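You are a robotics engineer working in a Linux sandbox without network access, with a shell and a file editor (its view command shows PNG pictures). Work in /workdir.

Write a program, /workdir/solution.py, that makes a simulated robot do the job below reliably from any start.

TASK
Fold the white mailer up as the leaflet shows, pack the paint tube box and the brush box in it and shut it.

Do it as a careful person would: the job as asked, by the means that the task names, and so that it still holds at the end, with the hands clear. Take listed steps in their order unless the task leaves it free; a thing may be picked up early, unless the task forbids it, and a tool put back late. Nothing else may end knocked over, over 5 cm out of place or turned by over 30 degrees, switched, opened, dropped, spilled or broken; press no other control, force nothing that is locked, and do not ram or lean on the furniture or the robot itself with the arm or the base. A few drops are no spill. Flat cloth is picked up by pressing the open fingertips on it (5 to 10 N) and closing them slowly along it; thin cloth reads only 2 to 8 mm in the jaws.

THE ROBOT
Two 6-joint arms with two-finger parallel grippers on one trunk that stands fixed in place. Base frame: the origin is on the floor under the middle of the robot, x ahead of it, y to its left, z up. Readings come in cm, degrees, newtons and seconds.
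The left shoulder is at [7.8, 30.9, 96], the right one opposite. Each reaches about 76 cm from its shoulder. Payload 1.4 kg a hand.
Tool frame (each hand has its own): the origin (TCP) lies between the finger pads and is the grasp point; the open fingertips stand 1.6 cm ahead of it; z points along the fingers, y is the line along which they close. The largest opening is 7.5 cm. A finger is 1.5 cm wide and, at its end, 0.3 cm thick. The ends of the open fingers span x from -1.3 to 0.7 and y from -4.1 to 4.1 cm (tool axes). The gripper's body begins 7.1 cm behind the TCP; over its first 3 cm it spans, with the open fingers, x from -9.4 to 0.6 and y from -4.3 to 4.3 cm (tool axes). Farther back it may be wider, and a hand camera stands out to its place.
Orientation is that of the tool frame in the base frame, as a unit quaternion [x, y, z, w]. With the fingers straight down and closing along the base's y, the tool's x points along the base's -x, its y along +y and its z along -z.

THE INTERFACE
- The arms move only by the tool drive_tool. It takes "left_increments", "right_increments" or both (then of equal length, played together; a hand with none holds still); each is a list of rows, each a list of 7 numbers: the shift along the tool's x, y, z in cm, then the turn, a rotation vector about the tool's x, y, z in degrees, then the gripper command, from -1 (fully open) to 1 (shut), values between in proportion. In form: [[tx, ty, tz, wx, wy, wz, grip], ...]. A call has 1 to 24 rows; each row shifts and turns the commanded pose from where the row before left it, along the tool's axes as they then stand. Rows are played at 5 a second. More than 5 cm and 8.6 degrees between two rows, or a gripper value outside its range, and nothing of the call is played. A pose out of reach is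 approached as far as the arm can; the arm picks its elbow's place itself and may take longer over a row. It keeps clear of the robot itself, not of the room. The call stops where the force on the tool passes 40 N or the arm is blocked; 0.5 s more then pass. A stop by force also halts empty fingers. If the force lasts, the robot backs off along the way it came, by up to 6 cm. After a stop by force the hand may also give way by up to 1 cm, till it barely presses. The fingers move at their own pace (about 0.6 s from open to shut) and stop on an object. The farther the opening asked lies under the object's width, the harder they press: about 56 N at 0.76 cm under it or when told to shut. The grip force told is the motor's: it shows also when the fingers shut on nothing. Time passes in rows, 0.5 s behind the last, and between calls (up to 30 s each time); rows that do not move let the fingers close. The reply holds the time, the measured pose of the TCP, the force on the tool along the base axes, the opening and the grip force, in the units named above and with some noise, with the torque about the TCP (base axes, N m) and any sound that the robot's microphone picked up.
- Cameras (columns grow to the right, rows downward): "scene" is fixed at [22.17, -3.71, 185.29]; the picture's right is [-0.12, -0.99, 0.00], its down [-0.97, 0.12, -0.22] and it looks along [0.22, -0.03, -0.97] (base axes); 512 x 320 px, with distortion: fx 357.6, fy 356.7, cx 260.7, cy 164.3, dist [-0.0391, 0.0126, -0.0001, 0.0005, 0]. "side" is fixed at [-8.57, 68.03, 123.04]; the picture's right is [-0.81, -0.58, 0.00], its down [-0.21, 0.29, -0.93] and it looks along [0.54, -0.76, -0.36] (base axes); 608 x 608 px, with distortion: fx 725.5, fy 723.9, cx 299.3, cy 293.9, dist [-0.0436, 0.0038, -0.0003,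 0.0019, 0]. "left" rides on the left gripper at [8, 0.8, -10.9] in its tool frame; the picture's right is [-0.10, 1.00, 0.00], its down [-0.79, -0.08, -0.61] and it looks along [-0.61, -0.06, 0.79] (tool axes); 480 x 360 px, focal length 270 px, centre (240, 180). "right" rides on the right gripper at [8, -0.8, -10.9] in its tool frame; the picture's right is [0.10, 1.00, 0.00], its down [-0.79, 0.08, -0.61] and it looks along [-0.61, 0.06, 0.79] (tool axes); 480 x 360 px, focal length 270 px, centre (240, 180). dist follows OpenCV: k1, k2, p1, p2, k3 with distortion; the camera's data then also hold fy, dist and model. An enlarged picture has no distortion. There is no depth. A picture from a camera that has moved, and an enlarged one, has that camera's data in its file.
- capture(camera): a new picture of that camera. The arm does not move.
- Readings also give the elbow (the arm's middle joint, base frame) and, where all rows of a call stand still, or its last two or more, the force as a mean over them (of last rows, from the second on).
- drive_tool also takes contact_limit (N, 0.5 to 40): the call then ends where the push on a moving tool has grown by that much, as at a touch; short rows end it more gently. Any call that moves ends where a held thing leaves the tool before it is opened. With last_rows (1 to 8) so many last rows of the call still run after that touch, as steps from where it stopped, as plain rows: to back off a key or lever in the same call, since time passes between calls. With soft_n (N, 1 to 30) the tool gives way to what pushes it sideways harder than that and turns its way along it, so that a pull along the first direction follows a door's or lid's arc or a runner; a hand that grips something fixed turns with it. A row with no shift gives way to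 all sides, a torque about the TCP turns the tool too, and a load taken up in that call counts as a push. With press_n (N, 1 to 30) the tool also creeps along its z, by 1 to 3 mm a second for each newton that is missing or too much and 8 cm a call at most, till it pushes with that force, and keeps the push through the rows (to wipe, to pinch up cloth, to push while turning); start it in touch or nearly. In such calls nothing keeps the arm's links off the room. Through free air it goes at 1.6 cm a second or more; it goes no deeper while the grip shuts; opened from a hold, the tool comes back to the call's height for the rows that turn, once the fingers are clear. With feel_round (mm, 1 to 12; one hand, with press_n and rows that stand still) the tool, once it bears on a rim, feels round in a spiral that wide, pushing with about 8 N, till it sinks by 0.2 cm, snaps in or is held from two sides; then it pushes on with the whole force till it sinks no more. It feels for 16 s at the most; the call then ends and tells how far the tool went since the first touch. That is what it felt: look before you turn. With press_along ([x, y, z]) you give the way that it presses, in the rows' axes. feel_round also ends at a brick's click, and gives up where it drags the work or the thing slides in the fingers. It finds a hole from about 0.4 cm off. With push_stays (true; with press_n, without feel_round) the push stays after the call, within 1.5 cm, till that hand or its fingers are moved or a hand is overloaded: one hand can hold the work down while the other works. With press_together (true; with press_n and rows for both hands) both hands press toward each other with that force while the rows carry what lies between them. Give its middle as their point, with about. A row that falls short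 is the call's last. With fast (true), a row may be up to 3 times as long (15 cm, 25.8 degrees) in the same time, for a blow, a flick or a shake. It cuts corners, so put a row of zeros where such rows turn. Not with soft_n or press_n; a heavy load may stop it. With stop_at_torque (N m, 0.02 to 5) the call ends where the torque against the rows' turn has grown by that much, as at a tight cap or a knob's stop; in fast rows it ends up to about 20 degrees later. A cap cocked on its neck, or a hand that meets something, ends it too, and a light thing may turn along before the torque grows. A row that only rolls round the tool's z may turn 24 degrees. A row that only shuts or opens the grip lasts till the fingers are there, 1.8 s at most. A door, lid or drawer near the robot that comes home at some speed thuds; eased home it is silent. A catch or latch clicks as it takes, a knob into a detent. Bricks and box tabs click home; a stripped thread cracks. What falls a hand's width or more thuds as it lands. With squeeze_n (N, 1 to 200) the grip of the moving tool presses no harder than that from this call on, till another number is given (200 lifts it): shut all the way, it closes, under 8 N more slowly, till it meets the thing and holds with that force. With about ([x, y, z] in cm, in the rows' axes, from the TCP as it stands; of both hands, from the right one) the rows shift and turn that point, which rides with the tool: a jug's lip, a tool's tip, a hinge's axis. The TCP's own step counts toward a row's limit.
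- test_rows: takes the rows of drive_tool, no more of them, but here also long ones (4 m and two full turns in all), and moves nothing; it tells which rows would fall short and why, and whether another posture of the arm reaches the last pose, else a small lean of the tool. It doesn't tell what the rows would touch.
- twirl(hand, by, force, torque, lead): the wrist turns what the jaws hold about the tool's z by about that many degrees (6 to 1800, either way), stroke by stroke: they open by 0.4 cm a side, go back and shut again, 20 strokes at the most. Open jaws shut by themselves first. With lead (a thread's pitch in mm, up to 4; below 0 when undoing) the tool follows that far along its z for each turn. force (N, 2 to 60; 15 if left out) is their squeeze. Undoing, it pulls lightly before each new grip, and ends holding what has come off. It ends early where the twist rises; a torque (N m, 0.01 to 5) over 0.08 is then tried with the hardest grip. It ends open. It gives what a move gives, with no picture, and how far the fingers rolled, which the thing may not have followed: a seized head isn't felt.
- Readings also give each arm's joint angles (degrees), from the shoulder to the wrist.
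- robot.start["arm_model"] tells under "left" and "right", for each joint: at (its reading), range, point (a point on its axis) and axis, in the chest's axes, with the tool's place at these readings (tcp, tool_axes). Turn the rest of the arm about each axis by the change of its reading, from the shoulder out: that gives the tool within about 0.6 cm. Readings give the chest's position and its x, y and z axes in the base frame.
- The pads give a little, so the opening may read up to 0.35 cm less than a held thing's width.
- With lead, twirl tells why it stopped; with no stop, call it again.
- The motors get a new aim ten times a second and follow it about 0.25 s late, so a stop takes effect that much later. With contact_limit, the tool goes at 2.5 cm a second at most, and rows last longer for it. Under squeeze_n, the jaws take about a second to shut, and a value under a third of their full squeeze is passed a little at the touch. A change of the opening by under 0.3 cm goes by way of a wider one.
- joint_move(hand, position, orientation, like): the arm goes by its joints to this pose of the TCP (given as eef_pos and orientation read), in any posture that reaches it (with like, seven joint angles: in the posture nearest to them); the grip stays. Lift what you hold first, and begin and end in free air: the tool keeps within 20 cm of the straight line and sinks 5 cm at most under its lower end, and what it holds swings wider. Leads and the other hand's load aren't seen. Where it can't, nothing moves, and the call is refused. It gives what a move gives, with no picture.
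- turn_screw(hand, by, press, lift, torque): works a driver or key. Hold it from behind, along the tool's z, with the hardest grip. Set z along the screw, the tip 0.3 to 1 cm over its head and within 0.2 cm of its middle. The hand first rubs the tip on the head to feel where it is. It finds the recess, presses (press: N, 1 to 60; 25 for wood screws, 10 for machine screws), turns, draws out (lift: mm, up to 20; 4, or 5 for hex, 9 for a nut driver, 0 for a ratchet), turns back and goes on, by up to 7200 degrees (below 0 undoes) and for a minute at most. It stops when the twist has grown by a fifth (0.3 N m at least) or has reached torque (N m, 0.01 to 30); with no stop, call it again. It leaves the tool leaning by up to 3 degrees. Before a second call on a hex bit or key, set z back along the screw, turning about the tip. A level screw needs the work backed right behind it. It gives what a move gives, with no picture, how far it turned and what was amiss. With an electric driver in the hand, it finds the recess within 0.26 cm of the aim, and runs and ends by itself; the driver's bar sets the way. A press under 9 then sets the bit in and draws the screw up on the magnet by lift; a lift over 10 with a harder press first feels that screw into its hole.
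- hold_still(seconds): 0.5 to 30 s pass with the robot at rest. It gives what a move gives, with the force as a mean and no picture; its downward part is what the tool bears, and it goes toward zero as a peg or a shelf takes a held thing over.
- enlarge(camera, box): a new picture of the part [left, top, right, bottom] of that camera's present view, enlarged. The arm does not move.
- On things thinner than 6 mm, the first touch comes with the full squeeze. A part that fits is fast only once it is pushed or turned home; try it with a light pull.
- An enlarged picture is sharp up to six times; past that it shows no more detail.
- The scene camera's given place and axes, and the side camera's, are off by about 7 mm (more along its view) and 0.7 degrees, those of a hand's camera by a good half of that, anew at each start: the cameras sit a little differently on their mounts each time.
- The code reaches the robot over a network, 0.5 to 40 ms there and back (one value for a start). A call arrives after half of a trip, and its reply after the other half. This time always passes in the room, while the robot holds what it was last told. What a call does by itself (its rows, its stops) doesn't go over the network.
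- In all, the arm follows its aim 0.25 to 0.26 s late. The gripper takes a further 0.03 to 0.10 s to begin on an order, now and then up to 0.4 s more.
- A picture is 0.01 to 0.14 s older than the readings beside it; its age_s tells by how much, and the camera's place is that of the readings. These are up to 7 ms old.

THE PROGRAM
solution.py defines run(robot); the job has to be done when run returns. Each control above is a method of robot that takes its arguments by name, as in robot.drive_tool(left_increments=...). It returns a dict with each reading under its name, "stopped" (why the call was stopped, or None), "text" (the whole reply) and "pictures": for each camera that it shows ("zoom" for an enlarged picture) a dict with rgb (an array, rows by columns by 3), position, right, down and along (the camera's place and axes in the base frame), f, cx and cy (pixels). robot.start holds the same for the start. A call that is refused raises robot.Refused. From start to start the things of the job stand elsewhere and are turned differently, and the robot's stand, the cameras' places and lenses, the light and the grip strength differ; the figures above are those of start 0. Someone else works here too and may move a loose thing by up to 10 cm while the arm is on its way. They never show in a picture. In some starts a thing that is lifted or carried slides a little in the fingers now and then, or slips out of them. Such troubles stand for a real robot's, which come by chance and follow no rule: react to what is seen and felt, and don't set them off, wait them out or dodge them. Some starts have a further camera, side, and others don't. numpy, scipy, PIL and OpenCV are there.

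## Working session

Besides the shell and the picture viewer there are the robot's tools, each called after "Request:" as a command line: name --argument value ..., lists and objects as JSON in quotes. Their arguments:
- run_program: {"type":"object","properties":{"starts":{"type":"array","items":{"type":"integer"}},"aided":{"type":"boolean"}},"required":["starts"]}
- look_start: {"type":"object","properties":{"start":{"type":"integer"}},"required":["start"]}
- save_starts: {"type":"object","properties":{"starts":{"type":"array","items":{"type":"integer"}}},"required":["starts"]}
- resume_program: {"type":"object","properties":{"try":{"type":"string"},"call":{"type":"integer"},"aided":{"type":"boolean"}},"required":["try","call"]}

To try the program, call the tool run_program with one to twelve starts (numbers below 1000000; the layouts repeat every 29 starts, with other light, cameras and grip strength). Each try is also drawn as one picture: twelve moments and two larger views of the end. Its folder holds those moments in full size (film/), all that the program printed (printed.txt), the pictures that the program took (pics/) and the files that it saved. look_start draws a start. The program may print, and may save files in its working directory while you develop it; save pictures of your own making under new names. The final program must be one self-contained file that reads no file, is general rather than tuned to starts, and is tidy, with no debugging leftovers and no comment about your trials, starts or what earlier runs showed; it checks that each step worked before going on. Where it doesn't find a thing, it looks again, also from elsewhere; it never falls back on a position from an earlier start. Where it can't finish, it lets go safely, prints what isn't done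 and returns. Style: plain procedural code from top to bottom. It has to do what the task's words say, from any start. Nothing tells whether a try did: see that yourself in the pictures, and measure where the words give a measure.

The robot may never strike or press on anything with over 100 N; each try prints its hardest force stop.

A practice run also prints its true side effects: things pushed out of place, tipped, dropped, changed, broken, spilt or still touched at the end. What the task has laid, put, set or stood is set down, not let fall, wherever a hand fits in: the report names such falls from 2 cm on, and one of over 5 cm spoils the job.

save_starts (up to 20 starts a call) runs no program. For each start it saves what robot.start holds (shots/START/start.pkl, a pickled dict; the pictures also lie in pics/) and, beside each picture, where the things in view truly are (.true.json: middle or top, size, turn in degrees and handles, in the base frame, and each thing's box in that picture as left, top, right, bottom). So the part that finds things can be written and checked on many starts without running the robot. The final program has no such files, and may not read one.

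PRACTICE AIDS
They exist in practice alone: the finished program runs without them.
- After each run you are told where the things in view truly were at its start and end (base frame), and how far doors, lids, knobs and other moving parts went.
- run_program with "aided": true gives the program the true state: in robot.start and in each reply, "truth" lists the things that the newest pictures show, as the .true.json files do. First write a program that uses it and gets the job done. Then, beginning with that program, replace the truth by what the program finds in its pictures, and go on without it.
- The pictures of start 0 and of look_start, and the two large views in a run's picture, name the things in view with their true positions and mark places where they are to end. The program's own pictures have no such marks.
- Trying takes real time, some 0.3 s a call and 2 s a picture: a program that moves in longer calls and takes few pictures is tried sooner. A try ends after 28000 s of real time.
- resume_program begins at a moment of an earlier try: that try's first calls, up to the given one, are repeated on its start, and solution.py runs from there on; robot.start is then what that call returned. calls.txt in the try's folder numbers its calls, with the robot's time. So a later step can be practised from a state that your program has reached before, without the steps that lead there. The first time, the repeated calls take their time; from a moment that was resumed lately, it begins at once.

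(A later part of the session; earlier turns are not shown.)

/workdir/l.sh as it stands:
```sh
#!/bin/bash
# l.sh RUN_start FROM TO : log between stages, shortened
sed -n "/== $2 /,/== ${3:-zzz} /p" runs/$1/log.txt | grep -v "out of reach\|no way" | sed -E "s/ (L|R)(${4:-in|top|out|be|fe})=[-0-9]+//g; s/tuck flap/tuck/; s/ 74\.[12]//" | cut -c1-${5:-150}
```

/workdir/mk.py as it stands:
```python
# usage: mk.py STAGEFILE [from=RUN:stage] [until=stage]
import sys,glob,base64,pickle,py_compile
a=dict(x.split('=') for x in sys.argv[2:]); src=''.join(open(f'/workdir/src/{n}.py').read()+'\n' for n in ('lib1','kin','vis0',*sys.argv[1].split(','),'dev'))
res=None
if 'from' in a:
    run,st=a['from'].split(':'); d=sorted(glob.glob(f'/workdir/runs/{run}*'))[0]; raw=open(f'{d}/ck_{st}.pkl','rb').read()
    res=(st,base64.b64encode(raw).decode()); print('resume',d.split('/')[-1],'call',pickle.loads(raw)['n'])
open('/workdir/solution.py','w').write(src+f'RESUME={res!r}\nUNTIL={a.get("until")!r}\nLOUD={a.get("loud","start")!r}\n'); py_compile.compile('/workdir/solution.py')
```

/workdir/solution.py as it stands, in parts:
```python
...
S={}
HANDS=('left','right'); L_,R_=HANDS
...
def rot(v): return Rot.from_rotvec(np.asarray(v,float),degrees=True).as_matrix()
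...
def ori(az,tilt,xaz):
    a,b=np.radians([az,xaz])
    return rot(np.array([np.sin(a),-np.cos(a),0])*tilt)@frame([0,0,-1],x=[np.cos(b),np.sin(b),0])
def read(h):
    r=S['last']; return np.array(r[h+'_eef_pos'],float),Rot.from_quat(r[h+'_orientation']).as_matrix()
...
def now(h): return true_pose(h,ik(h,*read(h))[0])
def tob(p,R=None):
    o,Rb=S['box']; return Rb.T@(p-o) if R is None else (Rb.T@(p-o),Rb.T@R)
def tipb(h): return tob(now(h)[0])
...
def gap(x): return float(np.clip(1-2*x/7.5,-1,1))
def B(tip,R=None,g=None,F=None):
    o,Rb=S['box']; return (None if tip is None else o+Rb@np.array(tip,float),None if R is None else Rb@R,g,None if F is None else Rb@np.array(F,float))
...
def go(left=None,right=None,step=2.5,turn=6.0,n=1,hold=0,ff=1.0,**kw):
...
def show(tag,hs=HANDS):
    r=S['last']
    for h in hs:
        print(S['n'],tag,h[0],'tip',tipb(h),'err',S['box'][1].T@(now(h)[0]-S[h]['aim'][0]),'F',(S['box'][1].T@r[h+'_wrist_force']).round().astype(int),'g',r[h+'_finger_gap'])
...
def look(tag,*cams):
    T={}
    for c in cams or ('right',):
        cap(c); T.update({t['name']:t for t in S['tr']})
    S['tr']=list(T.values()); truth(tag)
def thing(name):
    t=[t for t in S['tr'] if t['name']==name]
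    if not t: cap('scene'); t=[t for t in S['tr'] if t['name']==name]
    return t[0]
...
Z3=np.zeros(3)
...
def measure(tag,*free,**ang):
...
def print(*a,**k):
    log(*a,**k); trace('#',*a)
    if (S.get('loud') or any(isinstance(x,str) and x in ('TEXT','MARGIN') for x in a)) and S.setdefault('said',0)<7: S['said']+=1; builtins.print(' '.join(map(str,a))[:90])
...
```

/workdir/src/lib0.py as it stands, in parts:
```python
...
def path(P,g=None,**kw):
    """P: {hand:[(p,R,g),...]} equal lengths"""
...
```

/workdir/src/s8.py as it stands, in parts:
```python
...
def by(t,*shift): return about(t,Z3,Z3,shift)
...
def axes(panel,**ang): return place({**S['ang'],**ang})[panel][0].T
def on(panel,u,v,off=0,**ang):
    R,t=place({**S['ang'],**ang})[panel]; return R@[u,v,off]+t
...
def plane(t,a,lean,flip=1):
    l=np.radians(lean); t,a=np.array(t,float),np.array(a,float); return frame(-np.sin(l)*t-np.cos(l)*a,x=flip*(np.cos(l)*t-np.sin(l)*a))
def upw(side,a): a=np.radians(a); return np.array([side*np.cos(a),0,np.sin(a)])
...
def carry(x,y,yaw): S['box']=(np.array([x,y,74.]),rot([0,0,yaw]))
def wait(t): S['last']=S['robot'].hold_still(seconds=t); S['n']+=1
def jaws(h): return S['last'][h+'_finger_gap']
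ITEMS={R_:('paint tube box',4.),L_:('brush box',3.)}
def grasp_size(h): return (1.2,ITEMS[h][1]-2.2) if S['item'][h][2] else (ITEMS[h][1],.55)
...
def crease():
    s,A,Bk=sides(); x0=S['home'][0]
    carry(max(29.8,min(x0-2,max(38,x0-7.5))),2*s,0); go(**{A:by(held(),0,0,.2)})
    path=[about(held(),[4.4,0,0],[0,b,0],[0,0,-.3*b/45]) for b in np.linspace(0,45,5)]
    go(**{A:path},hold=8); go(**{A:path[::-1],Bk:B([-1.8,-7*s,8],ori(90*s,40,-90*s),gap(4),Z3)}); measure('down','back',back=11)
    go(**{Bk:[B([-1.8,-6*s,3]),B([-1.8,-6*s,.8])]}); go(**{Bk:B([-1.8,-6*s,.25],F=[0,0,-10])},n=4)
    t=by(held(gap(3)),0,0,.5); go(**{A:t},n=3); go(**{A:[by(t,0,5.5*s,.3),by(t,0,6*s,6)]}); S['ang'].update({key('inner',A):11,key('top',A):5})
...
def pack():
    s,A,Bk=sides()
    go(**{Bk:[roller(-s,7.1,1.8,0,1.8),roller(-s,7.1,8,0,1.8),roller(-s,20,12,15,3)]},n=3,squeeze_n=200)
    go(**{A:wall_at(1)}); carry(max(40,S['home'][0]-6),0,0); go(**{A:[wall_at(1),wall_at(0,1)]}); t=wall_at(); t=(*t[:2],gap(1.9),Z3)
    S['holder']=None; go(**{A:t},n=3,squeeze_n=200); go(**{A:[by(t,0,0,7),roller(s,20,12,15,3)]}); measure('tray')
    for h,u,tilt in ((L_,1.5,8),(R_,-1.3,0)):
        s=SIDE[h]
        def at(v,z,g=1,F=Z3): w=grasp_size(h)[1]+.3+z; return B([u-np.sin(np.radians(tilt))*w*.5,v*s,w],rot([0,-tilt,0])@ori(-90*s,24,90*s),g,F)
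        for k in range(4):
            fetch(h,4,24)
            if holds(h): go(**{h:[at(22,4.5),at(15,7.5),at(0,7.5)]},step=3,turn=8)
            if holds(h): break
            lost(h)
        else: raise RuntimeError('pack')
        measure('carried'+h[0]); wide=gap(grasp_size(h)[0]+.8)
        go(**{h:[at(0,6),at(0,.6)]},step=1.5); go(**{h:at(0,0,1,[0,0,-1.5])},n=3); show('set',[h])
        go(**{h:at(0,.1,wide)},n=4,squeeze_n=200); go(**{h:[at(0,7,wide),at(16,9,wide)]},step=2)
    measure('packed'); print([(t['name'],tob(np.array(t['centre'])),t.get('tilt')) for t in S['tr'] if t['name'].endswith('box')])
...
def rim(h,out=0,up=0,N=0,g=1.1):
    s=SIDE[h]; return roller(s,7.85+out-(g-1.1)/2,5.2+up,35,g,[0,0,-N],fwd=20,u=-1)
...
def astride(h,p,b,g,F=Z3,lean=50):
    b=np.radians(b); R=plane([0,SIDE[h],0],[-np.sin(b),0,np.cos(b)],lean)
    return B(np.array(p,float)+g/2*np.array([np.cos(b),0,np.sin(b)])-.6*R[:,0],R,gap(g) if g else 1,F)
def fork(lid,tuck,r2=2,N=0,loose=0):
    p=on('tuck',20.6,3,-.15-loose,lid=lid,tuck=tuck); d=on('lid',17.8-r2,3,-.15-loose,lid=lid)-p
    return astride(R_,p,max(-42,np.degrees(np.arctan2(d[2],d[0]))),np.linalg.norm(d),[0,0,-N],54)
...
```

```bash
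cd /workdir && python3 - <<'E'
s=open('src/s8.py').read()
s=s.replace("go(**{A:path[::-1],Bk:B([-1.8,-7*s,8],ori(90*s,40,-90*s),gap(4),Z3)}); measure","go(**{A:path[::-1]}); go(**{Bk:B([-1.8,-7*s,8],ori(90*s,40,-90*s),gap(4),Z3)}); measure")
s=s.replace("""        measure('carried'+h[0]); wide=gap(grasp_size(h)[0]+.8)
        go(**{h:[at(0,6),at(0,.6)]},step=1.5); go(**{h:at(0,0,1,[0,0,-1.5])},n=3); show('set',[h])
        go(**{h:at(0,.1,wide)},n=4,squeeze_n=200); go(**{h:[at(0,7,wide),at(16,9,wide)]},step=2)""",
"""        measure('carried'+h[0]); wide=gap(grasp_size(h)[0]+.8); v=0 if S.get('dry') else s*(tipb(h)[1]-tob(np.array(thing(ITEMS[h][0])['centre']))[1]); print('in hand',v)
        go(**{h:[at(v,6),at(v,.6)]},step=1.5); go(**{h:at(v,0,1,[0,0,-1.5])},n=3); show('set',[h])
        go(**{h:at(v,.1,wide)},n=4,squeeze_n=200); go(**{h:[at(v,7,wide),at(16,9,wide)]},step=2)""")
a=s.index('def fork('); 
s=s[:a]+'''def fork(lid,tuck,r2=2,N=0,T=0,loose=0):
    p=on('tuck',20.6,3,-.15-loose,lid=lid,tuck=tuck); d=on('lid',17.8-r2,3,-.15-loose,lid=lid)-p; along,_,normal=axes('lid',lid=lid)
    return astride(R_,p,max(-42,np.degrees(np.arctan2(d[2],d[0]))),np.linalg.norm(d),T*normal-N*along,54)
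def forked():
    p,R=tob(*now(R_)); y=R[:,1]*np.sign(R[0,1]+R[2,1]*.5)*jaws(R_)/2; p=p+.6*R[:,0]; slope=lambda d:np.degrees(np.arctan2(-d[0],d[2])+.15/np.hypot(d[0],d[2]))
    a=slope(p+y-on('lid',9.3,0)); lid=a+90-S['ang']['back']; return lid,(slope(p-y-on('lid',17.8,0,lid=lid))-a)%360
def press(lid,b,g,F=Z3): return astride(R_,on('lid',15.8,2.5,-.15,lid=lid)-g*upw(1,b),b,g,F,54)
def backstop(off=0,F=0): return B(on('back',9.3,4.6)+[.55+off,0,-.9],rot([0,0,-6])@plane([0,1,0],upw(1,86),40,-1),1,[-F,0,0])
def close():
    A,Bk=L_,R_
    for k in range(3):
        l,t=S['ang']['lid'],S['ang']['tuck']
        if k==0:
            T=fork(l+3,t,1.2,0,0,.8); go(**{Bk:[by(T,-.5,-3,3.5),T]},turn=8); T=fork(l+6,t,1.3,.5); S['ang']['back']=91
            go(**{Bk:[T,fork(19,70,1.7,2.2),fork(25,85,2,3.7)]},n=3); show('knee %s'%np.array(forked()),[Bk]); look('knee',A)
            go(**{A:rim(A,0,.2,0,2.2)},n=3); aim=25
            go(**{A:[rim(A,1.8,1.6,0,2.2),by(backstop(2),-1.5,10,3),by(backstop(2),0,5,1)]},turn=8); measure('knee',lid=20,tuck=95); go(**{A:[backstop(1.5),backstop(.3)]})
        else:
            T=fork(l,t,2,0,0,.8); go(**{A:[by(backstop(2),0,5,1),backstop(1.5),backstop(.3)],Bk:[by(T,-.5,-3,3.5),T]},turn=8); aim=l-3
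            go(**{A:backstop(0,2),Bk:[fork(l,t,2,1),fork(aim,max(t,72),2,2.5,-1),fork(aim,max(t,88),2,4,-1.5)]},n=3); show('knee %s'%np.array(forked()),[Bk]); look('knee',A)
        N,T=4.2,.8-1.5*(k>0)
        for i in range(12):
            l,t=forked()
            if S.get('dry'): l,t=aim,112
            if l>67 and t>100: break
            T=np.clip(T+.1*np.clip(aim-l-2,-12,10),-2,4.5); N=np.clip(N+.06*np.clip(116-t,-15,12),3,8); aim=min(l+(13 if t>102 or i==0 else 3),75)
            go(**{A:backstop(0,max(0,N*np.sin(np.radians(aim))-2)),Bk:fork(aim,104 if i else 97,2,N,T)},n=3)
            show('fork aim %.0f N %.1f T %.1f %s'%(aim,N,T,np.array(forked())),[Bk]); look('closing',A)
        go(**{Bk:press(79,18,3.4,[1.5,0,-5.5])},n=4); look('handed',A); go(**{A:backstop(),Bk:press(84,10,4.8,[0,0,-6])},n=3); look('handed',A)
        go(**{Bk:press(91,10,4.8,[0,0,-8])},n=4,hold=2); show('closed'); measure('closed','lid','front',lid=91,tuck=89)
        if S['ang']['lid']>88:
            go(**{A:backstop(0,5),Bk:press(91,16,2.8,[5,0,-7])},n=4,hold=2); show('squared'); look('squared',*HANDS); wait(12)
        go(**{A:backstop(),Bk:press(91,10,4.8,[0,0,-3])},n=4)
        go(**{Bk:[press(80,10,4.8),press(70,10,5.5),by(press(60,10,6.5),0,-1,1.5),by(press(50,10,7),0,-4,5)]},n=3); go(**{A:[backstop(1.5),by(backstop(2),0,8,8)]},n=3); wait(10)
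        measure('shut','lid','front','back','tuck')
        if S['ang']['lid']>86 or S.get('dry'): break
        print('TEXT','NOT SHUT')
    wait(30); look('end','scene',*HANDS)
STAGES=[start,park,scoop,crease,lid_up,zfold,front,over,fear,bear,side1,swap,ears2,side2,pack,wings,tuck,close]
'''
open('src/s8.py','w').write(s)
E
python3 mk.py aid,s8 loud=none && python3 tools/dry.py 0 2 7 | tail; cat tools/dry.py; cat > /tmp/t.py <<'E'
exec(open('/workdir/solution.py').read())
carry(41,6,-7); S['ang']={'back':91,'front':85}
for l,t in((20,85),(45,104),(72,110)):
    T=fork(l,t,2,5,2); now=lambda h:T[:2]; jaws=lambda h:(1-T[2])*3.75; print(forked(),T[3]); builtins.print(forked(),T[3])
E
cd /tmp && python3 t.py; cd /workdir; ./l.sh 058_start2 over pack | grep -o "^[0-9]* [a-zA-Z0-9]* .*front=[0-9]*\|TEXT.*" | tr '\n' ';'
```

```text
start 0 [41.1 -4.9] rows 1406 calls 225
   side2:0 hh 1.4 wrists
start 2 [48.6  7.9] rows 1405 calls 225
   crease:4 table 0.3 r
   crease:6 table 0.3 r
start 7 [28.4  5. ] rows 1430 calls 230
   side2:0 hh 1.2 wrists
# dry run of solution.py against a kinematic stand-in: reach, hand-hand, trunk, table, leaflet, item clearances per call
import sys
exec(open('/workdir/tools/geo.py').read())
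LEAF=json.load(open('/workdir/tools/leaf.json')); LEAF['2']=[77,-18,71,24]
def where():
    f=sys._getframe()
    while f and not (f.f_back and f.f_back.f_code.co_name=='run'): f=f.f_back
    return '%s:%d'%(f.f_code.co_name,f.f_lineno-f.f_code.co_firstlineno)
class Fake:
    class Refused(Exception): pass
    def __init__(s,n):
        s.start=pickle.load(open(f'/workdir/shots/{n}/start.pkl','rb')); s.start['truth']=json.load(open(f'/workdir/shots/{n}/pics/000_scene.true.json'))['things']
        s.P={h:[np.array(s.start[h+'_eef_pos']),Rot.from_quat(s.start[h+'_orientation']).as_matrix(),7.5] for h in HANDS}; s.n=0; s.id=n; s.out={}; s.rows=0
    def reply(s):
        r={'stopped':None,'text':'','truth':s.start['truth'],'clock':0}
        for h,(p,R,g) in s.P.items(): r.update({h+'_eef_pos':p,h+'_orientation':Rot.from_matrix(R).as_quat(),h+'_finger_gap':g,h+'_wrist_force':np.zeros(3),h+'_grip_force':0})
        return r
    def note(s,k,v,lim,*info):
        w=where()
        if v<lim and v<s.out.get((w,k),(99,))[0]: s.out[w,k]=(round(float(v),1),*info)
    def drive_tool(s,**kw):
        s.n+=1; N=max(len(kw.get(h+'_increments',[])) for h in HANDS); s.rows+=N; st=where().split(':')[0]
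        for i in range(N):
            for h in HANDS:
                if h+'_increments' in kw:
                    r=np.array(kw[h+'_increments'][i]); p,R,g=s.P[h]; assert np.linalg.norm(r[:3])<=5 and np.linalg.norm(r[3:6])<=8.6,r
                    s.P[h]=[p+R@r[:3],R@rot(r[3:6]),round((1-r[6])*3.75)]
                    q,m=ik(h,*s.P[h][:2]); s.note('reach',m,3,h[0],q.round().astype(int).tolist())
                    if (N-1-i)%2: continue
                    s.note('body',hand_body(h,*s.P[h]),1.5,h[0]); s.note('table',hand_table(h,*s.P[h]),.4,h[0])
                    X=s.P[h][0]+hand_geo(h,s.P[h][2])[0][::3]@s.P[h][1].T; W=seg_of(h,*s.P[h][:2])
                    a,b,c,d=LEAF[str(s.id)]; t=unit([c-a,d-b,0]); n=np.array([t[1],-t[0],0]); n=-n*np.cos(.61)+[0,0,np.sin(.61)]
                    for Y,rad in ((X,0),(W,3.6)):
                        e=Y-[a,b,74]; l=e@t; s.note('leaf',np.hypot(np.maximum(e@n,0),np.maximum(np.maximum(-l,l-43),0)).min()-rad,1.5,h[0],rad)
                    if st not in ('start','park','pack','tuck','wings','close','wings_in'):
                        for xy,az,_ in s.G['S']['item'].values(): s.note('item',(np.abs(X-[*xy,76])-[6,.6,2]).max(1).min(),2,h[0])
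            if (N-1-i)%2==0 and np.linalg.norm(s.P['left'][0]-s.P['right'][0])<30: s.note('hh',*(lambda d:(d[0],1.5,d[1]))(hand_hand(s.P['left'],s.P['right'])))
        return s.reply()
    def hold_still(s,**k): s.n+=1; return s.reply()
    def capture(s,camera): s.n+=1; return dict(s.reply(),pictures={camera:s.start['pictures'][camera]})
if __name__=='__main__':
  for n in sys.argv[1:] or ['0']:
    G={}; exec(open('/workdir/solution.py').read(),G); G['print']=lambda *a,**k:None; G['KP']=1e9; G['RESUME']=None; G['S']['dry']=0; tb=G['true_box']; G['true_box']=lambda:(tb(),G['S'].update(dry=1)); G['checkpoint']=lambda n:None; G['trace']=lambda *a:None
    F=Fake(int(n)); F.G=G; G['run'](F); print('start',n,G['S']['home'][:2],'rows',F.rows,'calls',F.n)
    for (w,k),v in F.out.items(): print('  ',w,k,*v)
(np.float64(19.999882709644808), np.float64(84.99868460917384)) [-0.1  0.  -5.4]
(np.float64(44.999882709644794), np.float64(103.99856743828643)) [ 2.2 -0.3 -4.9]
(np.float64(71.9998827096448), np.float64(109.99853179682243)) [ 4.2 -0.5 -3.4]
138 fearL back=88 front=69;TEXT EAR MISSED;150 fearL back=89 front=71;TEXT EAR MISSED;164 fearL back=89 front=73;176 bearL back=86 front=73;183 under back=85 front=73;197 swapped back=87 front=72;202 station2 back=87 front=72;218 fearR back=87 front=72;237 under back=88 front=72;TEXT NO CLICK 0.86;267 carriedl back=88 front=72;280 carriedr back=88 front=72;
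```

Request:
run_program --starts '[0,2,7,11,4,15]' --aided true

```text
start 0: the program ran to its end; ended at 603 s after 439 calls; force stops 0; side effects: none; picture: runs/059_start0/film.png
truly, at the start (base frame, cm): white mailer middle [41.1, -4.9, 74.1], turned -91.0 degrees; paint tube box middle [55.9, -25.3, 76.0], turned -133.0 degrees; white mailer inside top [41.5, -4.9, 74.3], turned -91.0 degrees; brush box middle [56.6, 11.4, 75.5], turned -61.0 degrees; white mailer right inner wall middle [40.9, -21.2, 74.1], turned to 0.0 degrees (shut 90.0, open 0.0); white mailer left inner wall middle [41.3, 11.4, 74.1], turned to -0.0 degrees (shut 90.0, open 0.0); white mailer left wall top middle [41.2, 8.7, 74.1], turned to -0.0 degrees (shut 90.0, open 0.0); white mailer right wall top middle [40.9, -18.5, 74.1], turned to -0.0 degrees (shut 90.0, open 0.0)
truly, at the end (base frame, cm): white mailer middle [36.9, 7.5, 74.1], turned -78.0 degrees; paint tube box middle [34.1, 6.9, 76.1], turned -78.0 degrees; white mailer inside top [37.3, 7.6, 74.3], turned -78.0 degrees; brush box middle [37.3, 7.9, 74.9], turned -78.0 degrees; white mailer tuck flap middle [32.2, 6.5, 84.0], turned to 33.6 degrees (shut 90.0, open 0.0); white mailer lid middle [37.7, 7.7, 81.5], turned to 53.3 degrees (shut 90.0, open 0.0); white mailer right lid wing middle [38.2, 0.5, 80.1], turned to 92.9 degrees (shut 90.0, open 0.0); white mailer right wall top middle [38.5, -0.3, 79.1], turned to 80.8 degrees (shut 90.0, open 0.0); white mailer left lid wing middle [35.2, 14.4, 80.1], turned to 93.7 degrees (shut 90.0, open 0.0); white mailer left wall top middle [35.2, 15.4, 79.1], turned to 83.8 degrees (shut 90.0, open 0.0); white mailer front wall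 middle [32.2, 6.6, 76.5], turned to 81.2 degrees (shut 90.0, open 0.0); white mailer left back ear middle [37.7, 15.9, 76.4], turned to 89.3 degrees (shut 90.0, open 0.0); white mailer right inner wall middle [38.5, 0.1, 76.8], turned to 98.3 degrees (shut 90.0, open 0.0); white mailer left outer wall middle [35.2, 15.7, 76.6], turned to 89.4 degrees (shut 90.0, open 0.0); white mailer left inner wall middle [35.3, 15.0, 76.8], turned to 95.3 degrees (shut 90.0, open 0.0); white mailer right outer wall middle [38.6, -0.6, 76.6], turned to 89.5 degrees (shut 90.0, open 0.0)
truly, parts that move: white mailer right inner wall turns from 90 (shut) to 0 (open) degrees: 0 at the start, 0 to 109.7 on the way, 98.3 at the end; white mailer left inner wall turns from 90 (shut) to 0 (open) degrees: -0 at the start, -0.1 to 113.2 on the way, 95.3 at the end; white mailer left wall top turns from 90 (shut) to 0 (open) degrees: -0 at the start, -0.1 to 95.9 on the way, 83.8 at the end; white mailer right wall top turns from 90 (shut) to 0 (open) degrees: -0 at the start, -0 to 96.9 on the way, 80.8 at the end; white mailer right front ear turns from 90 (shut) to 0 (open) degrees: -0 at the start, -0.9 to 172.1 on the way, 89.6 at the end; white mailer right outer wall turns from 90 (shut) to 0 (open) degrees: -0 at the start, -3.2 to 90.6 on the way, 89.5 at the end; white mailer front wall turns from 90 (shut) to 0 (open) degrees: 0 at the start, 0 to 143.4 on the way, 81.2 at the end; white mailer left front ear turns from 90 (shut) to 0 (open) degrees: -0 at the start, -14.4 to 172 on the way, 89.5 at the end
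TEXT NOT SHUT
TEXT NOT SHUT
TEXT NOT SHUT

start 2: the program ran to its end; ended at 689 s after 456 calls; force stops 0; side effects: none; picture: runs/059_start2/film.png
truly, at the start (base frame, cm): white mailer middle [48.6, 7.9, 74.1], turned -111.0 degrees; paint tube box middle [59.6, -8.8, 76.0], turned -159.0 degrees; white mailer inside top [48.9, 7.8, 74.3], turned -111.0 degrees; brush box middle [48.8, 35.7, 75.5], turned -42.0 degrees; white mailer left front ear middle [45.8, 19.5, 74.1], turned to -0.0 degrees (shut 90.0, open 0.0); white mailer front wall middle [42.2, 10.3, 74.1], turned to 0.0 degrees (shut 90.0, open 0.0); white mailer left outer wall middle [52.4, 18.0, 74.1], turned to -0.0 degrees (shut 90.0, open 0.0); white mailer left wall top middle [53.4, 20.6, 74.1], turned to -0.0 degrees (shut 90.0, open 0.0); white mailer left inner wall middle [54.3, 23.2, 74.1], turned to 0.0 degrees (shut 90.0, open 0.0); white mailer right front ear middle [38.8, 1.1, 74.1], turned to -0.0 degrees (shut 90.0, open 0.0); white mailer left back ear middle [58.3, 14.8, 74.1], turned to 0.0 degrees (shut 90.0, open 0.0); white mailer right outer wall middle [44.7, -2.2, 74.1], turned to -0.0 degrees (shut 90.0, open 0.0); white mailer back wall middle [55.0, 5.5, 74.1], turned to -0.0 degrees (shut 90.0, open 0.0); white mailer right wall top middle [43.8, -4.8, 74.1], turned to -0.0 degrees (shut 90.0, open 0.0); white mailer right inner wall middle [42.8, -7.3, 74.1], turned to -0.0 degrees (shut 90.0, open 0.0); white mailer right back ear middle [51.3, -3.6, 74.1], turned to 0.0 degrees (shut 90.0, open 0.0)
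truly, at the end (base frame, cm): white mailer middle [39.4, 5.2, 74.1], turned -68.0 degrees; paint tube box middle [38.3, 4.7, 76.3], turned -69.0 degrees; white mailer inside top [39.7, 5.4, 74.3], turned -68.0 degrees; brush box middle [40.4, 5.6, 75.8], turned -69.0 degrees; white mailer tuck flap middle [35.4, 3.6, 82.1], turned to 79.3 degrees (shut 90.0, open 0.0); white mailer lid middle [40.0, 5.5, 81.3], turned to 55.9 degrees (shut 90.0, open 0.0); white mailer right lid wing middle [41.8, -1.5, 79.9], turned to 92.8 degrees (shut 90.0, open 0.0); white mailer right wall top middle [42.4, -2.2, 79.1], turned to 78.6 degrees (shut 90.0, open 0.0); white mailer left wall top middle [36.4, 12.7, 79.1], turned to 79.3 degrees (shut 90.0, open 0.0); white mailer left lid wing middle [36.5, 11.7, 79.9], turned to 92.9 degrees (shut 90.0, open 0.0); white mailer front wall middle [34.3, 3.2, 76.3], turned to 62.7 degrees (shut 90.0, open 0.0); white mailer left back ear middle [38.7, 13.6, 76.4], turned to 89.3 degrees (shut 90.0, open 0.0); white mailer right front ear middle [38.9, -3.6, 77.0], turned to 89.2 degrees (shut 90.0, open 0.0); white mailer right inner wall middle [42.2, -1.9, 76.8], turned to 100.4 degrees (shut 90.0, open 0.0); white mailer left outer wall middle [36.2, 13.0, 76.6], turned to 89.5 degrees (shut 90.0, open 0.0); white mailer left inner wall middle [36.5, 12.3, 76.8], turned to 99.7 degrees (shut 90.0, open 0.0)
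truly, parts that move: white mailer left front ear turns from 90 (shut) to 0 (open) degrees: -0 at the start, -22.7 to 172 on the way, 89.4 at the end; white mailer front wall turns from 90 (shut) to 0 (open) degrees: 0 at the start, 0 to 146.6 on the way, 62.7 at the end; white mailer left outer wall turns from 90 (shut) to 0 (open) degrees: -0 at the start, -0 to 90.8 on the way, 89.5 at the end; white mailer left wall top turns from 90 (shut) to 0 (open) degrees: -0 at the start, -0.1 to 83.8 on the way, 79.3 at the end; white mailer left inner wall turns from 90 (shut) to 0 (open) degrees: 0 at the start, -0.1 to 113.8 on the way, 99.7 at the end; white mailer right front ear turns from 90 (shut) to 0 (open) degrees: -0 at the start, -9.2 to 172 on the way, 89.2 at the end; white mailer left back ear turns from 90 (shut) to 0 (open) degrees: 0 at the start, -1.2 to 172 on the way, 89.3 at the end; white mailer right outer wall turns from 90 (shut) to 0 (open) degrees: -0 at the start, -2.4 to 90.4 on the way, 89.5 at the end
TEXT SCOOP MISSED
TEXT SCOOP MISSED
TEXT EAR MISSED
TEXT NO CLICK 0.94
246 TEXT ['stopped in row 5 (right hand): the held thing left the tool; the commanded pose
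TEXT NO CLICK 0.94
TEXT NOT SHUT

start 7: the program ran to its end; ended at 616 s after 448 calls; force stops 0; side effects: none; picture: runs/059_start7/film.png
truly, at the start (base frame, cm): white mailer middle [28.4, 5.0, 74.1], turned -108.0 degrees; paint tube box middle [43.0, -14.7, 76.0], turned -134.0 degrees; white mailer inside top [28.8, 4.9, 74.3], turned -108.0 degrees; brush box middle [42.1, 26.5, 75.5], turned -48.0 degrees; white mailer left inner wall middle [33.5, 20.5, 74.1], turned to -0.0 degrees (shut 90.0, open 0.0); white mailer left wall top middle [32.7, 17.9, 74.1], turned to -0.0 degrees (shut 90.0, open 0.0); white mailer left outer wall middle [31.8, 15.2, 74.1], turned to -0.0 degrees (shut 90.0, open 0.0); white mailer left front ear middle [25.1, 16.4, 74.1], turned to -0.0 degrees (shut 90.0, open 0.0); white mailer left back ear middle [37.8, 12.2, 74.1], turned to 0.0 degrees (shut 90.0, open 0.0); white mailer left lid wing middle [44.1, 9.2, 74.1], turned to 0.0 degrees (shut 90.0, open 0.0); white mailer front wall middle [21.9, 7.1, 74.1], turned to 0.0 degrees (shut 90.0, open 0.0); white mailer back wall middle [34.9, 2.8, 74.1], turned to -0.0 degrees (shut 90.0, open 0.0); white mailer lid middle [41.3, 0.7, 74.1], turned to -0.0 degrees (shut 90.0, open 0.0); white mailer tuck flap middle [47.3, -1.3, 74.1], turned to -0.0 degrees (shut 90.0, open 0.0); white mailer right front ear middle [19.0, -2.3, 74.1], turned to -0.0 degrees (shut 90.0, open 0.0); white mailer right back ear middle [31.7, -6.5, 74.1], turned to 0.0 degrees (shut 90.0, open 0.0)
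truly, at the end (base frame, cm): white mailer middle [37.4, 6.3, 74.1], turned -68.0 degrees; paint tube box middle [36.2, 5.9, 76.3], turned -71.0 degrees; white mailer inside top [37.8, 6.5, 74.3], turned -68.0 degrees; brush box middle [37.9, 6.9, 75.8], turned -71.0 degrees; white mailer tuck flap middle [33.3, 4.7, 83.3], turned to 62.3 degrees (shut 90.0, open 0.0); white mailer lid middle [38.2, 6.7, 81.6], turned to 51.2 degrees (shut 90.0, open 0.0); white mailer right lid wing middle [39.9, -0.3, 80.3], turned to 94.1 degrees (shut 90.0, open 0.0); white mailer left lid wing middle [34.6, 12.9, 80.3], turned to 91.6 degrees (shut 90.0, open 0.0); white mailer right wall top middle [40.4, -1.1, 79.1], turned to 84.4 degrees (shut 90.0, open 0.0); white mailer left wall top middle [34.4, 13.8, 79.1], turned to 81.4 degrees (shut 90.0, open 0.0); white mailer front wall middle [33.4, 4.7, 76.6], turned to 91.6 degrees (shut 90.0, open 0.0); white mailer left back ear middle [36.7, 14.7, 76.4], turned to 89.3 degrees (shut 90.0, open 0.0); white mailer left outer wall middle [34.3, 14.1, 76.6], turned to 89.5 degrees (shut 90.0, open 0.0); white mailer right inner wall middle [40.2, -0.8, 76.7], turned to 94.7 degrees (shut 90.0, open 0.0); white mailer right front ear middle [38.0, -2.0, 76.4], turned to 89.3 degrees (shut 90.0, open 0.0); white mailer left inner wall middle [34.6, 13.5, 76.8], turned to 97.6 degrees (shut 90.0, open 0.0)
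truly, parts that move: white mailer left inner wall turns from 90 (shut) to 0 (open) degrees: -0 at the start, -0 to 111.4 on the way, 97.6 at the end; white mailer left wall top turns from 90 (shut) to 0 (open) degrees: -0 at the start, -1.1 to 97.7 on the way, 81.4 at the end; white mailer left outer wall turns from 90 (shut) to 0 (open) degrees: -0 at the start, -3.1 to 90.6 on the way, 89.5 at the end; white mailer left front ear turns from 90 (shut) to 0 (open) degrees: -0 at the start, -16.8 to 172 on the way, 89.3 at the end; white mailer left back ear turns from 90 (shut) to 0 (open) degrees: 0 at the start, -12.1 to 172 on the way, 89.3 at the end; white mailer left lid wing turns from 90 (shut) to 0 (open) degrees: 0 at the start, 0 to 172 on the way, 91.6 at the end; white mailer front wall turns from 90 (shut) to 0 (open) degrees: 0 at the start, 0 to 144.1 on the way, 91.6 at the end; white mailer back wall turns from 90 (shut) to 0 (open) degrees: -0 at the start, -0 to 142 on the way, 91.6 at the end
42 TEXT ['stopped in row 8 (left hand): the held thing left the tool; the commanded pose i
TEXT NOT SHUT
TEXT NOT SHUT
TEXT NOT SHUT

start 11: the program ran to its end; ended at 617 s after 413 calls; force stops 0; side effects: none; picture: runs/059_start11/film.png
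truly, at the start (base frame, cm): white mailer middle [40.1, 12.0, 74.1], turned -112.0 degrees; paint tube box middle [55.3, -7.1, 76.0], turned -143.0 degrees; white mailer inside top [40.5, 11.9, 74.3], turned -112.0 degrees; brush box middle [61.0, 30.0, 75.5], turned -63.0 degrees; white mailer left front ear middle [37.5, 23.6, 74.1], turned to -0.0 degrees (shut 90.0, open 0.0); white mailer left inner wall middle [46.2, 27.1, 74.1], turned to -0.0 degrees (shut 90.0, open 0.0); white mailer left wall top middle [45.1, 24.6, 74.1], turned to -0.0 degrees (shut 90.0, open 0.0); white mailer right inner wall middle [34.0, -3.1, 74.1], turned to 0.0 degrees (shut 90.0, open 0.0); white mailer left outer wall middle [44.1, 22.0, 74.1], turned to -0.0 degrees (shut 90.0, open 0.0); white mailer front wall middle [33.8, 14.6, 74.1], turned to 0.0 degrees (shut 90.0, open 0.0)
truly, at the end (base frame, cm): white mailer middle [28.9, 6.2, 74.1], turned -83.0 degrees; paint tube box middle [27.8, 6.2, 76.3], turned -84.0 degrees; white mailer inside top [29.2, 6.3, 74.3], turned -83.0 degrees; brush box middle [30.9, 7.0, 75.8], turned -85.0 degrees; white mailer tuck flap middle [24.6, 5.7, 82.2], turned to 76.3 degrees (shut 90.0, open 0.0); white mailer lid middle [29.6, 6.3, 81.4], turned to 56.0 degrees (shut 90.0, open 0.0); white mailer right lid wing middle [29.5, -0.8, 79.9], turned to 93.3 degrees (shut 90.0, open 0.0); white mailer right wall top middle [29.8, -1.7, 79.1], turned to 79.6 degrees (shut 90.0, open 0.0); white mailer front wall middle [24.0, 5.7, 76.5], turned to 77.8 degrees (shut 90.0, open 0.0); white mailer right inner wall middle [29.7, -1.4, 76.8], turned to 99.4 degrees (shut 90.0, open 0.0); white mailer right front ear middle [26.7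, -2.1, 76.8], turned to 89.7 degrees (shut 90.0, open 0.0); white mailer left lid wing middle [27.8, 13.3, 79.9], turned to 92.9 degrees (shut 90.0, open 0.0); white mailer right outer wall middle [29.8, -2.1, 76.6], turned to 89.5 degrees (shut 90.0, open 0.0); white mailer left wall top middle [27.9, 14.2, 79.1], turned to 79.3 degrees (shut 90.0, open 0.0); white mailer back wall middle [33.2, 6.7, 76.6], turned to 91.0 degrees (shut 90.0, open 0.0); white mailer left back ear middle [30.4, 14.5, 76.4], turned to 89.3 degrees (shut 90.0, open 0.0)
truly, parts that move: white mailer left front ear turns from 90 (shut) to 0 (open) degrees: -0 at the start, -0.9 to 172 on the way, 89.7 at the end; white mailer left inner wall turns from 90 (shut) to 0 (open) degrees: -0 at the start, -0 to 110.7 on the way, 99.7 at the end; white mailer left wall top turns from 90 (shut) to 0 (open) degrees: -0 at the start, -1.8 to 94 on the way, 79.3 at the end; white mailer right inner wall turns from 90 (shut) to 0 (open) degrees: 0 at the start, -0.1 to 114.8 on the way, 99.4 at the end; white mailer left outer wall turns from 90 (shut) to 0 (open) degrees: -0 at the start, -3.2 to 90.8 on the way, 89.5 at the end; white mailer front wall turns from 90 (shut) to 0 (open) degrees: 0 at the start, 0 to 143 on the way, 77.8 at the end; white mailer right front ear turns from 90 (shut) to 0 (open) degrees: -0 at the start, -13.5 to 172 on the way, 89.7 at the end; white mailer right wall top turns from 90 (shut) to 0 (open) degrees: -0 at the start, -0.1 to 92.3 on the way, 79.6 at the end
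316 TEXT ['stopped in row 2 (right hand): the held thing left the tool; the commanded pose
TEXT NOT SHUT
TEXT NOT SHUT
TEXT NOT SHUT

start 4: the program ran to its end; ended at 570 s after 374 calls; force stops 0; side effects: none; picture: runs/059_start4/film.png
truly, at the start (base frame, cm): white mailer middle [32.0, 8.4, 74.1], turned -80.0 degrees; paint tube box middle [50.8, -8.7, 76.0], turned -134.0 degrees; white mailer inside top [32.4, 8.5, 74.3], turned -80.0 degrees; brush box middle [40.5, 28.4, 75.5], turned -17.0 degrees; white mailer left wall top middle [29.6, 21.8, 74.1], turned to -0.0 degrees (shut 90.0, open 0.0); white mailer left inner wall middle [29.1, 24.5, 74.1], turned to -0.0 degrees (shut 90.0, open 0.0); white mailer left outer wall middle [30.1, 19.1, 74.1], turned to -0.0 degrees (shut 90.0, open 0.0); white mailer left back ear middle [36.8, 19.3, 74.1], turned to 0.0 degrees (shut 90.0, open 0.0); white mailer left front ear middle [23.7, 17.0, 74.1], turned to -0.0 degrees (shut 90.0, open 0.0); white mailer left lid wing middle [43.8, 19.6, 74.1], turned to 0.0 degrees (shut 90.0, open 0.0); white mailer back wall middle [38.7, 9.6, 74.1], turned to -0.0 degrees (shut 90.0, open 0.0); white mailer front wall middle [25.2, 7.3, 74.1], turned to 0.0 degrees (shut 90.0, open 0.0); white mailer lid middle [45.3, 10.8, 74.1], turned to -0.0 degrees (shut 90.0, open 0.0); white mailer tuck flap middle [51.5, 11.9, 74.1], turned to -0.0 degrees (shut 90.0, open 0.0); white mailer right back ear middle [40.3, -0.1, 74.1], turned to 0.0 degrees (shut 90.0, open 0.0); white mailer right outer wall middle [33.8, -2.2, 74.1], turned to -0.0 degrees (shut 90.0, open 0.0)
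truly, at the end (base frame, cm): white mailer middle [37.1, 6.3, 74.1], turned -64.0 degrees; paint tube box middle [35.3, 5.3, 76.3], turned -64.0 degrees; white mailer inside top [37.4, 6.5, 74.3], turned -64.0 degrees; brush box middle [37.6, 7.0, 75.8], turned -65.0 degrees; white mailer lid middle [37.1, 6.3, 78.8], turned to 91.6 degrees (shut 90.0, open 0.0); white mailer right wall top middle [40.6, -0.9, 79.1], turned to 79.1 degrees (shut 90.0, open 0.0); white mailer front wall middle [33.1, 4.3, 76.6], turned to 88.9 degrees (shut 90.0, open 0.0); white mailer tuck flap middle [33.4, 4.4, 76.5], turned to 87.9 degrees (shut 90.0, open 0.0); white mailer left wall top middle [33.5, 13.5, 79.1], turned to 79.4 degrees (shut 90.0, open 0.0); white mailer left back ear middle [35.8, 14.6, 76.4], turned to 89.4 degrees (shut 90.0, open 0.0); white mailer right lid wing middle [40.3, 0.0, 77.1], turned to 93.2 degrees (shut 90.0, open 0.0); white mailer right front ear middle [38.3, -2.0, 76.5], turned to 89.3 degrees (shut 90.0, open 0.0); white mailer right inner wall middle [40.4, -0.6, 76.8], turned to 99.9 degrees (shut 90.0, open 0.0); white mailer right outer wall middle [40.8, -1.2, 76.6], turned to 89.5 degrees (shut 90.0, open 0.0); white mailer left outer wall middle [33.4, 13.8, 76.6], turned to 89.5 degrees (shut 90.0, open 0.0); white mailer left lid wing middle [34.0, 12.7, 77.1], turned to 93.5 degrees (shut 90.0, open 0.0)
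truly, parts that move: white mailer left wall top turns from 90 (shut) to 0 (open) degrees: -0 at the start, -0.1 to 83.9 on the way, 79.4 at the end; white mailer left inner wall turns from 90 (shut) to 0 (open) degrees: -0 at the start, -0.1 to 113.2 on the way, 99.6 at the end; white mailer left outer wall turns from 90 (shut) to 0 (open) degrees: -0 at the start, -0 to 91.8 on the way, 89.5 at the end; white mailer left back ear turns from 90 (shut) to 0 (open) degrees: 0 at the start, -11.3 to 172 on the way, 89.4 at the end; white mailer left front ear turns from 90 (shut) to 0 (open) degrees: -0 at the start, -10.1 to 172.1 on the way, 89.3 at the end; white mailer left lid wing turns from 90 (shut) to 0 (open) degrees: 0 at the start, 0 to 172 on the way, 93.5 at the end; white mailer back wall turns from 90 (shut) to 0 (open) degrees: -0 at the start, -0.4 to 141.6 on the way, 91.6 at the end; white mailer front wall turns from 90 (shut) to 0 (open) degrees: 0 at the start, 0 to 141.4 on the way, 88.9 at the end
TEXT NOT SHUT

start 15: the program ran to its end; ended at 650 s after 469 calls; force stops 0; side effects: none; picture: runs/059_start15/film.png
truly, at the start (base frame, cm): white mailer middle [49.0, 3.8, 74.1], turned -89.0 degrees; paint tube box middle [65.3, -13.3, 76.0], turned -121.0 degrees; white mailer inside top [49.4, 3.8, 74.3], turned -89.0 degrees; brush box middle [56.9, 25.9, 75.5], turned -45.0 degrees; white mailer right front ear middle [42.5, -6.1, 74.1], turned to -0.0 degrees (shut 90.0, open 0.0); white mailer right inner wall middle [49.2, -12.5, 74.1], turned to 0.0 degrees (shut 90.0, open 0.0); white mailer right wall top middle [49.2, -9.8, 74.1], turned to -0.0 degrees (shut 90.0, open 0.0); white mailer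 right outer wall middle [49.2, -7.0, 74.1], turned to -0.0 degrees (shut 90.0, open 0.0); white mailer front wall middle [42.2, 3.7, 74.1], turned to 0.0 degrees (shut 90.0, open 0.0); white mailer right back ear middle [55.8, -6.0, 74.1], turned to 0.0 degrees (shut 90.0, open 0.0); white mailer left front ear middle [42.2, 13.5, 74.1], turned to -0.0 degrees (shut 90.0, open 0.0); white mailer back wall middle [55.9, 3.9, 74.1], turned to -0.0 degrees (shut 90.0, open 0.0); white mailer left outer wall middle [48.9, 14.6, 74.1], turned to -0.0 degrees (shut 90.0, open 0.0); white mailer right lid wing middle [62.7, -5.0, 74.1], turned to 0.0 degrees (shut 90.0, open 0.0); white mailer left wall top middle [48.9, 17.4, 74.1], turned to -0.0 degrees (shut 90.0, open 0.0); white mailer lid middle [62.6, 3.9, 74.1], turned to -0.0 degrees (shut 90.0, open 0.0)
truly, at the end (base frame, cm): white mailer middle [33.7, 4.3, 74.1], turned -67.0 degrees; paint tube box middle [32.9, 3.8, 74.9], turned -67.0 degrees; white mailer inside top [34.0, 4.5, 74.3], turned -67.0 degrees; brush box middle [35.2, 5.1, 75.8], turned -67.0 degrees; white mailer lid middle [33.8, 4.4, 79.7], turned to 79.8 degrees (shut 90.0, open 0.0); white mailer tuck flap middle [29.8, 2.6, 78.3], turned to 93.3 degrees (shut 90.0, open 0.0); white mailer right wall top middle [36.8, -3.0, 79.1], turned to 85.3 degrees (shut 90.0, open 0.0); white mailer right lid wing middle [36.3, -2.2, 78.0], turned to 93.9 degrees (shut 90.0, open 0.0); white mailer front wall middle [29.2, 2.4, 76.5], turned to 79.4 degrees (shut 90.0, open 0.0); white mailer right front ear middle [34.1, -4.2, 76.7], turned to 89.7 degrees (shut 90.0, open 0.0); white mailer left wall top middle [30.5, 11.7, 79.1], turned to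 84.1 degrees (shut 90.0, open 0.0); white mailer right inner wall middle [36.7, -2.7, 76.7], turned to 93.9 degrees (shut 90.0, open 0.0); white mailer right outer wall middle [37.0, -3.3, 76.6], turned to 89.4 degrees (shut 90.0, open 0.0); white mailer left back ear middle [32.8, 12.7, 76.4], turned to 89.3 degrees (shut 90.0, open 0.0); white mailer left lid wing middle [30.7, 10.8, 78.0], turned to 94.0 degrees (shut 90.0, open 0.0); white mailer back wall middle [37.7, 6.1, 76.6], turned to 91.0 degrees (shut 90.0, open 0.0)
truly, parts that move: white mailer right front ear turns from 90 (shut) to 0 (open) degrees: -0 at the start, -17.4 to 172 on the way, 89.7 at the end; white mailer right inner wall turns from 90 (shut) to 0 (open) degrees: 0 at the start, 0 to 112.4 on the way, 93.9 at the end; white mailer right wall top turns from 90 (shut) to 0 (open) degrees: -0 at the start, -0.1 to 95.8 on the way, 85.3 at the end; white mailer right outer wall turns from 90 (shut) to 0 (open) degrees: -0 at the start, -0.1 to 90.7 on the way, 89.4 at the end; white mailer front wall turns from 90 (shut) to 0 (open) degrees: 0 at the start, 0 to 144.4 on the way, 79.4 at the end; white mailer right back ear turns from 90 (shut) to 0 (open) degrees: 0 at the start, -1.1 to 172 on the way, 89.3 at the end; white mailer left front ear turns from 90 (shut) to 0 (open) degrees: -0 at the start, -5.5 to 172 on the way, 89.7 at the end; white mailer back wall turns from 90 (shut) to 0 (open) degrees: -0 at the start, -0 to 140.8 on the way, 91 at the end
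TEXT EAR MISSED
TEXT EAR MISSED
MARGIN right 0.552616316836847 [ 56.7  28.7 135.6 -58.  108.6 -73.1]
330 TEXT ["right hand out of reach, approached as far as the arm can: row 6 (row 6: the ar
TEXT NOT SHUT
TEXT NOT SHUT
MARGIN left -2.7153977672455483 [  7.9  31.  135.3  -0.8  52.  120.6]
```

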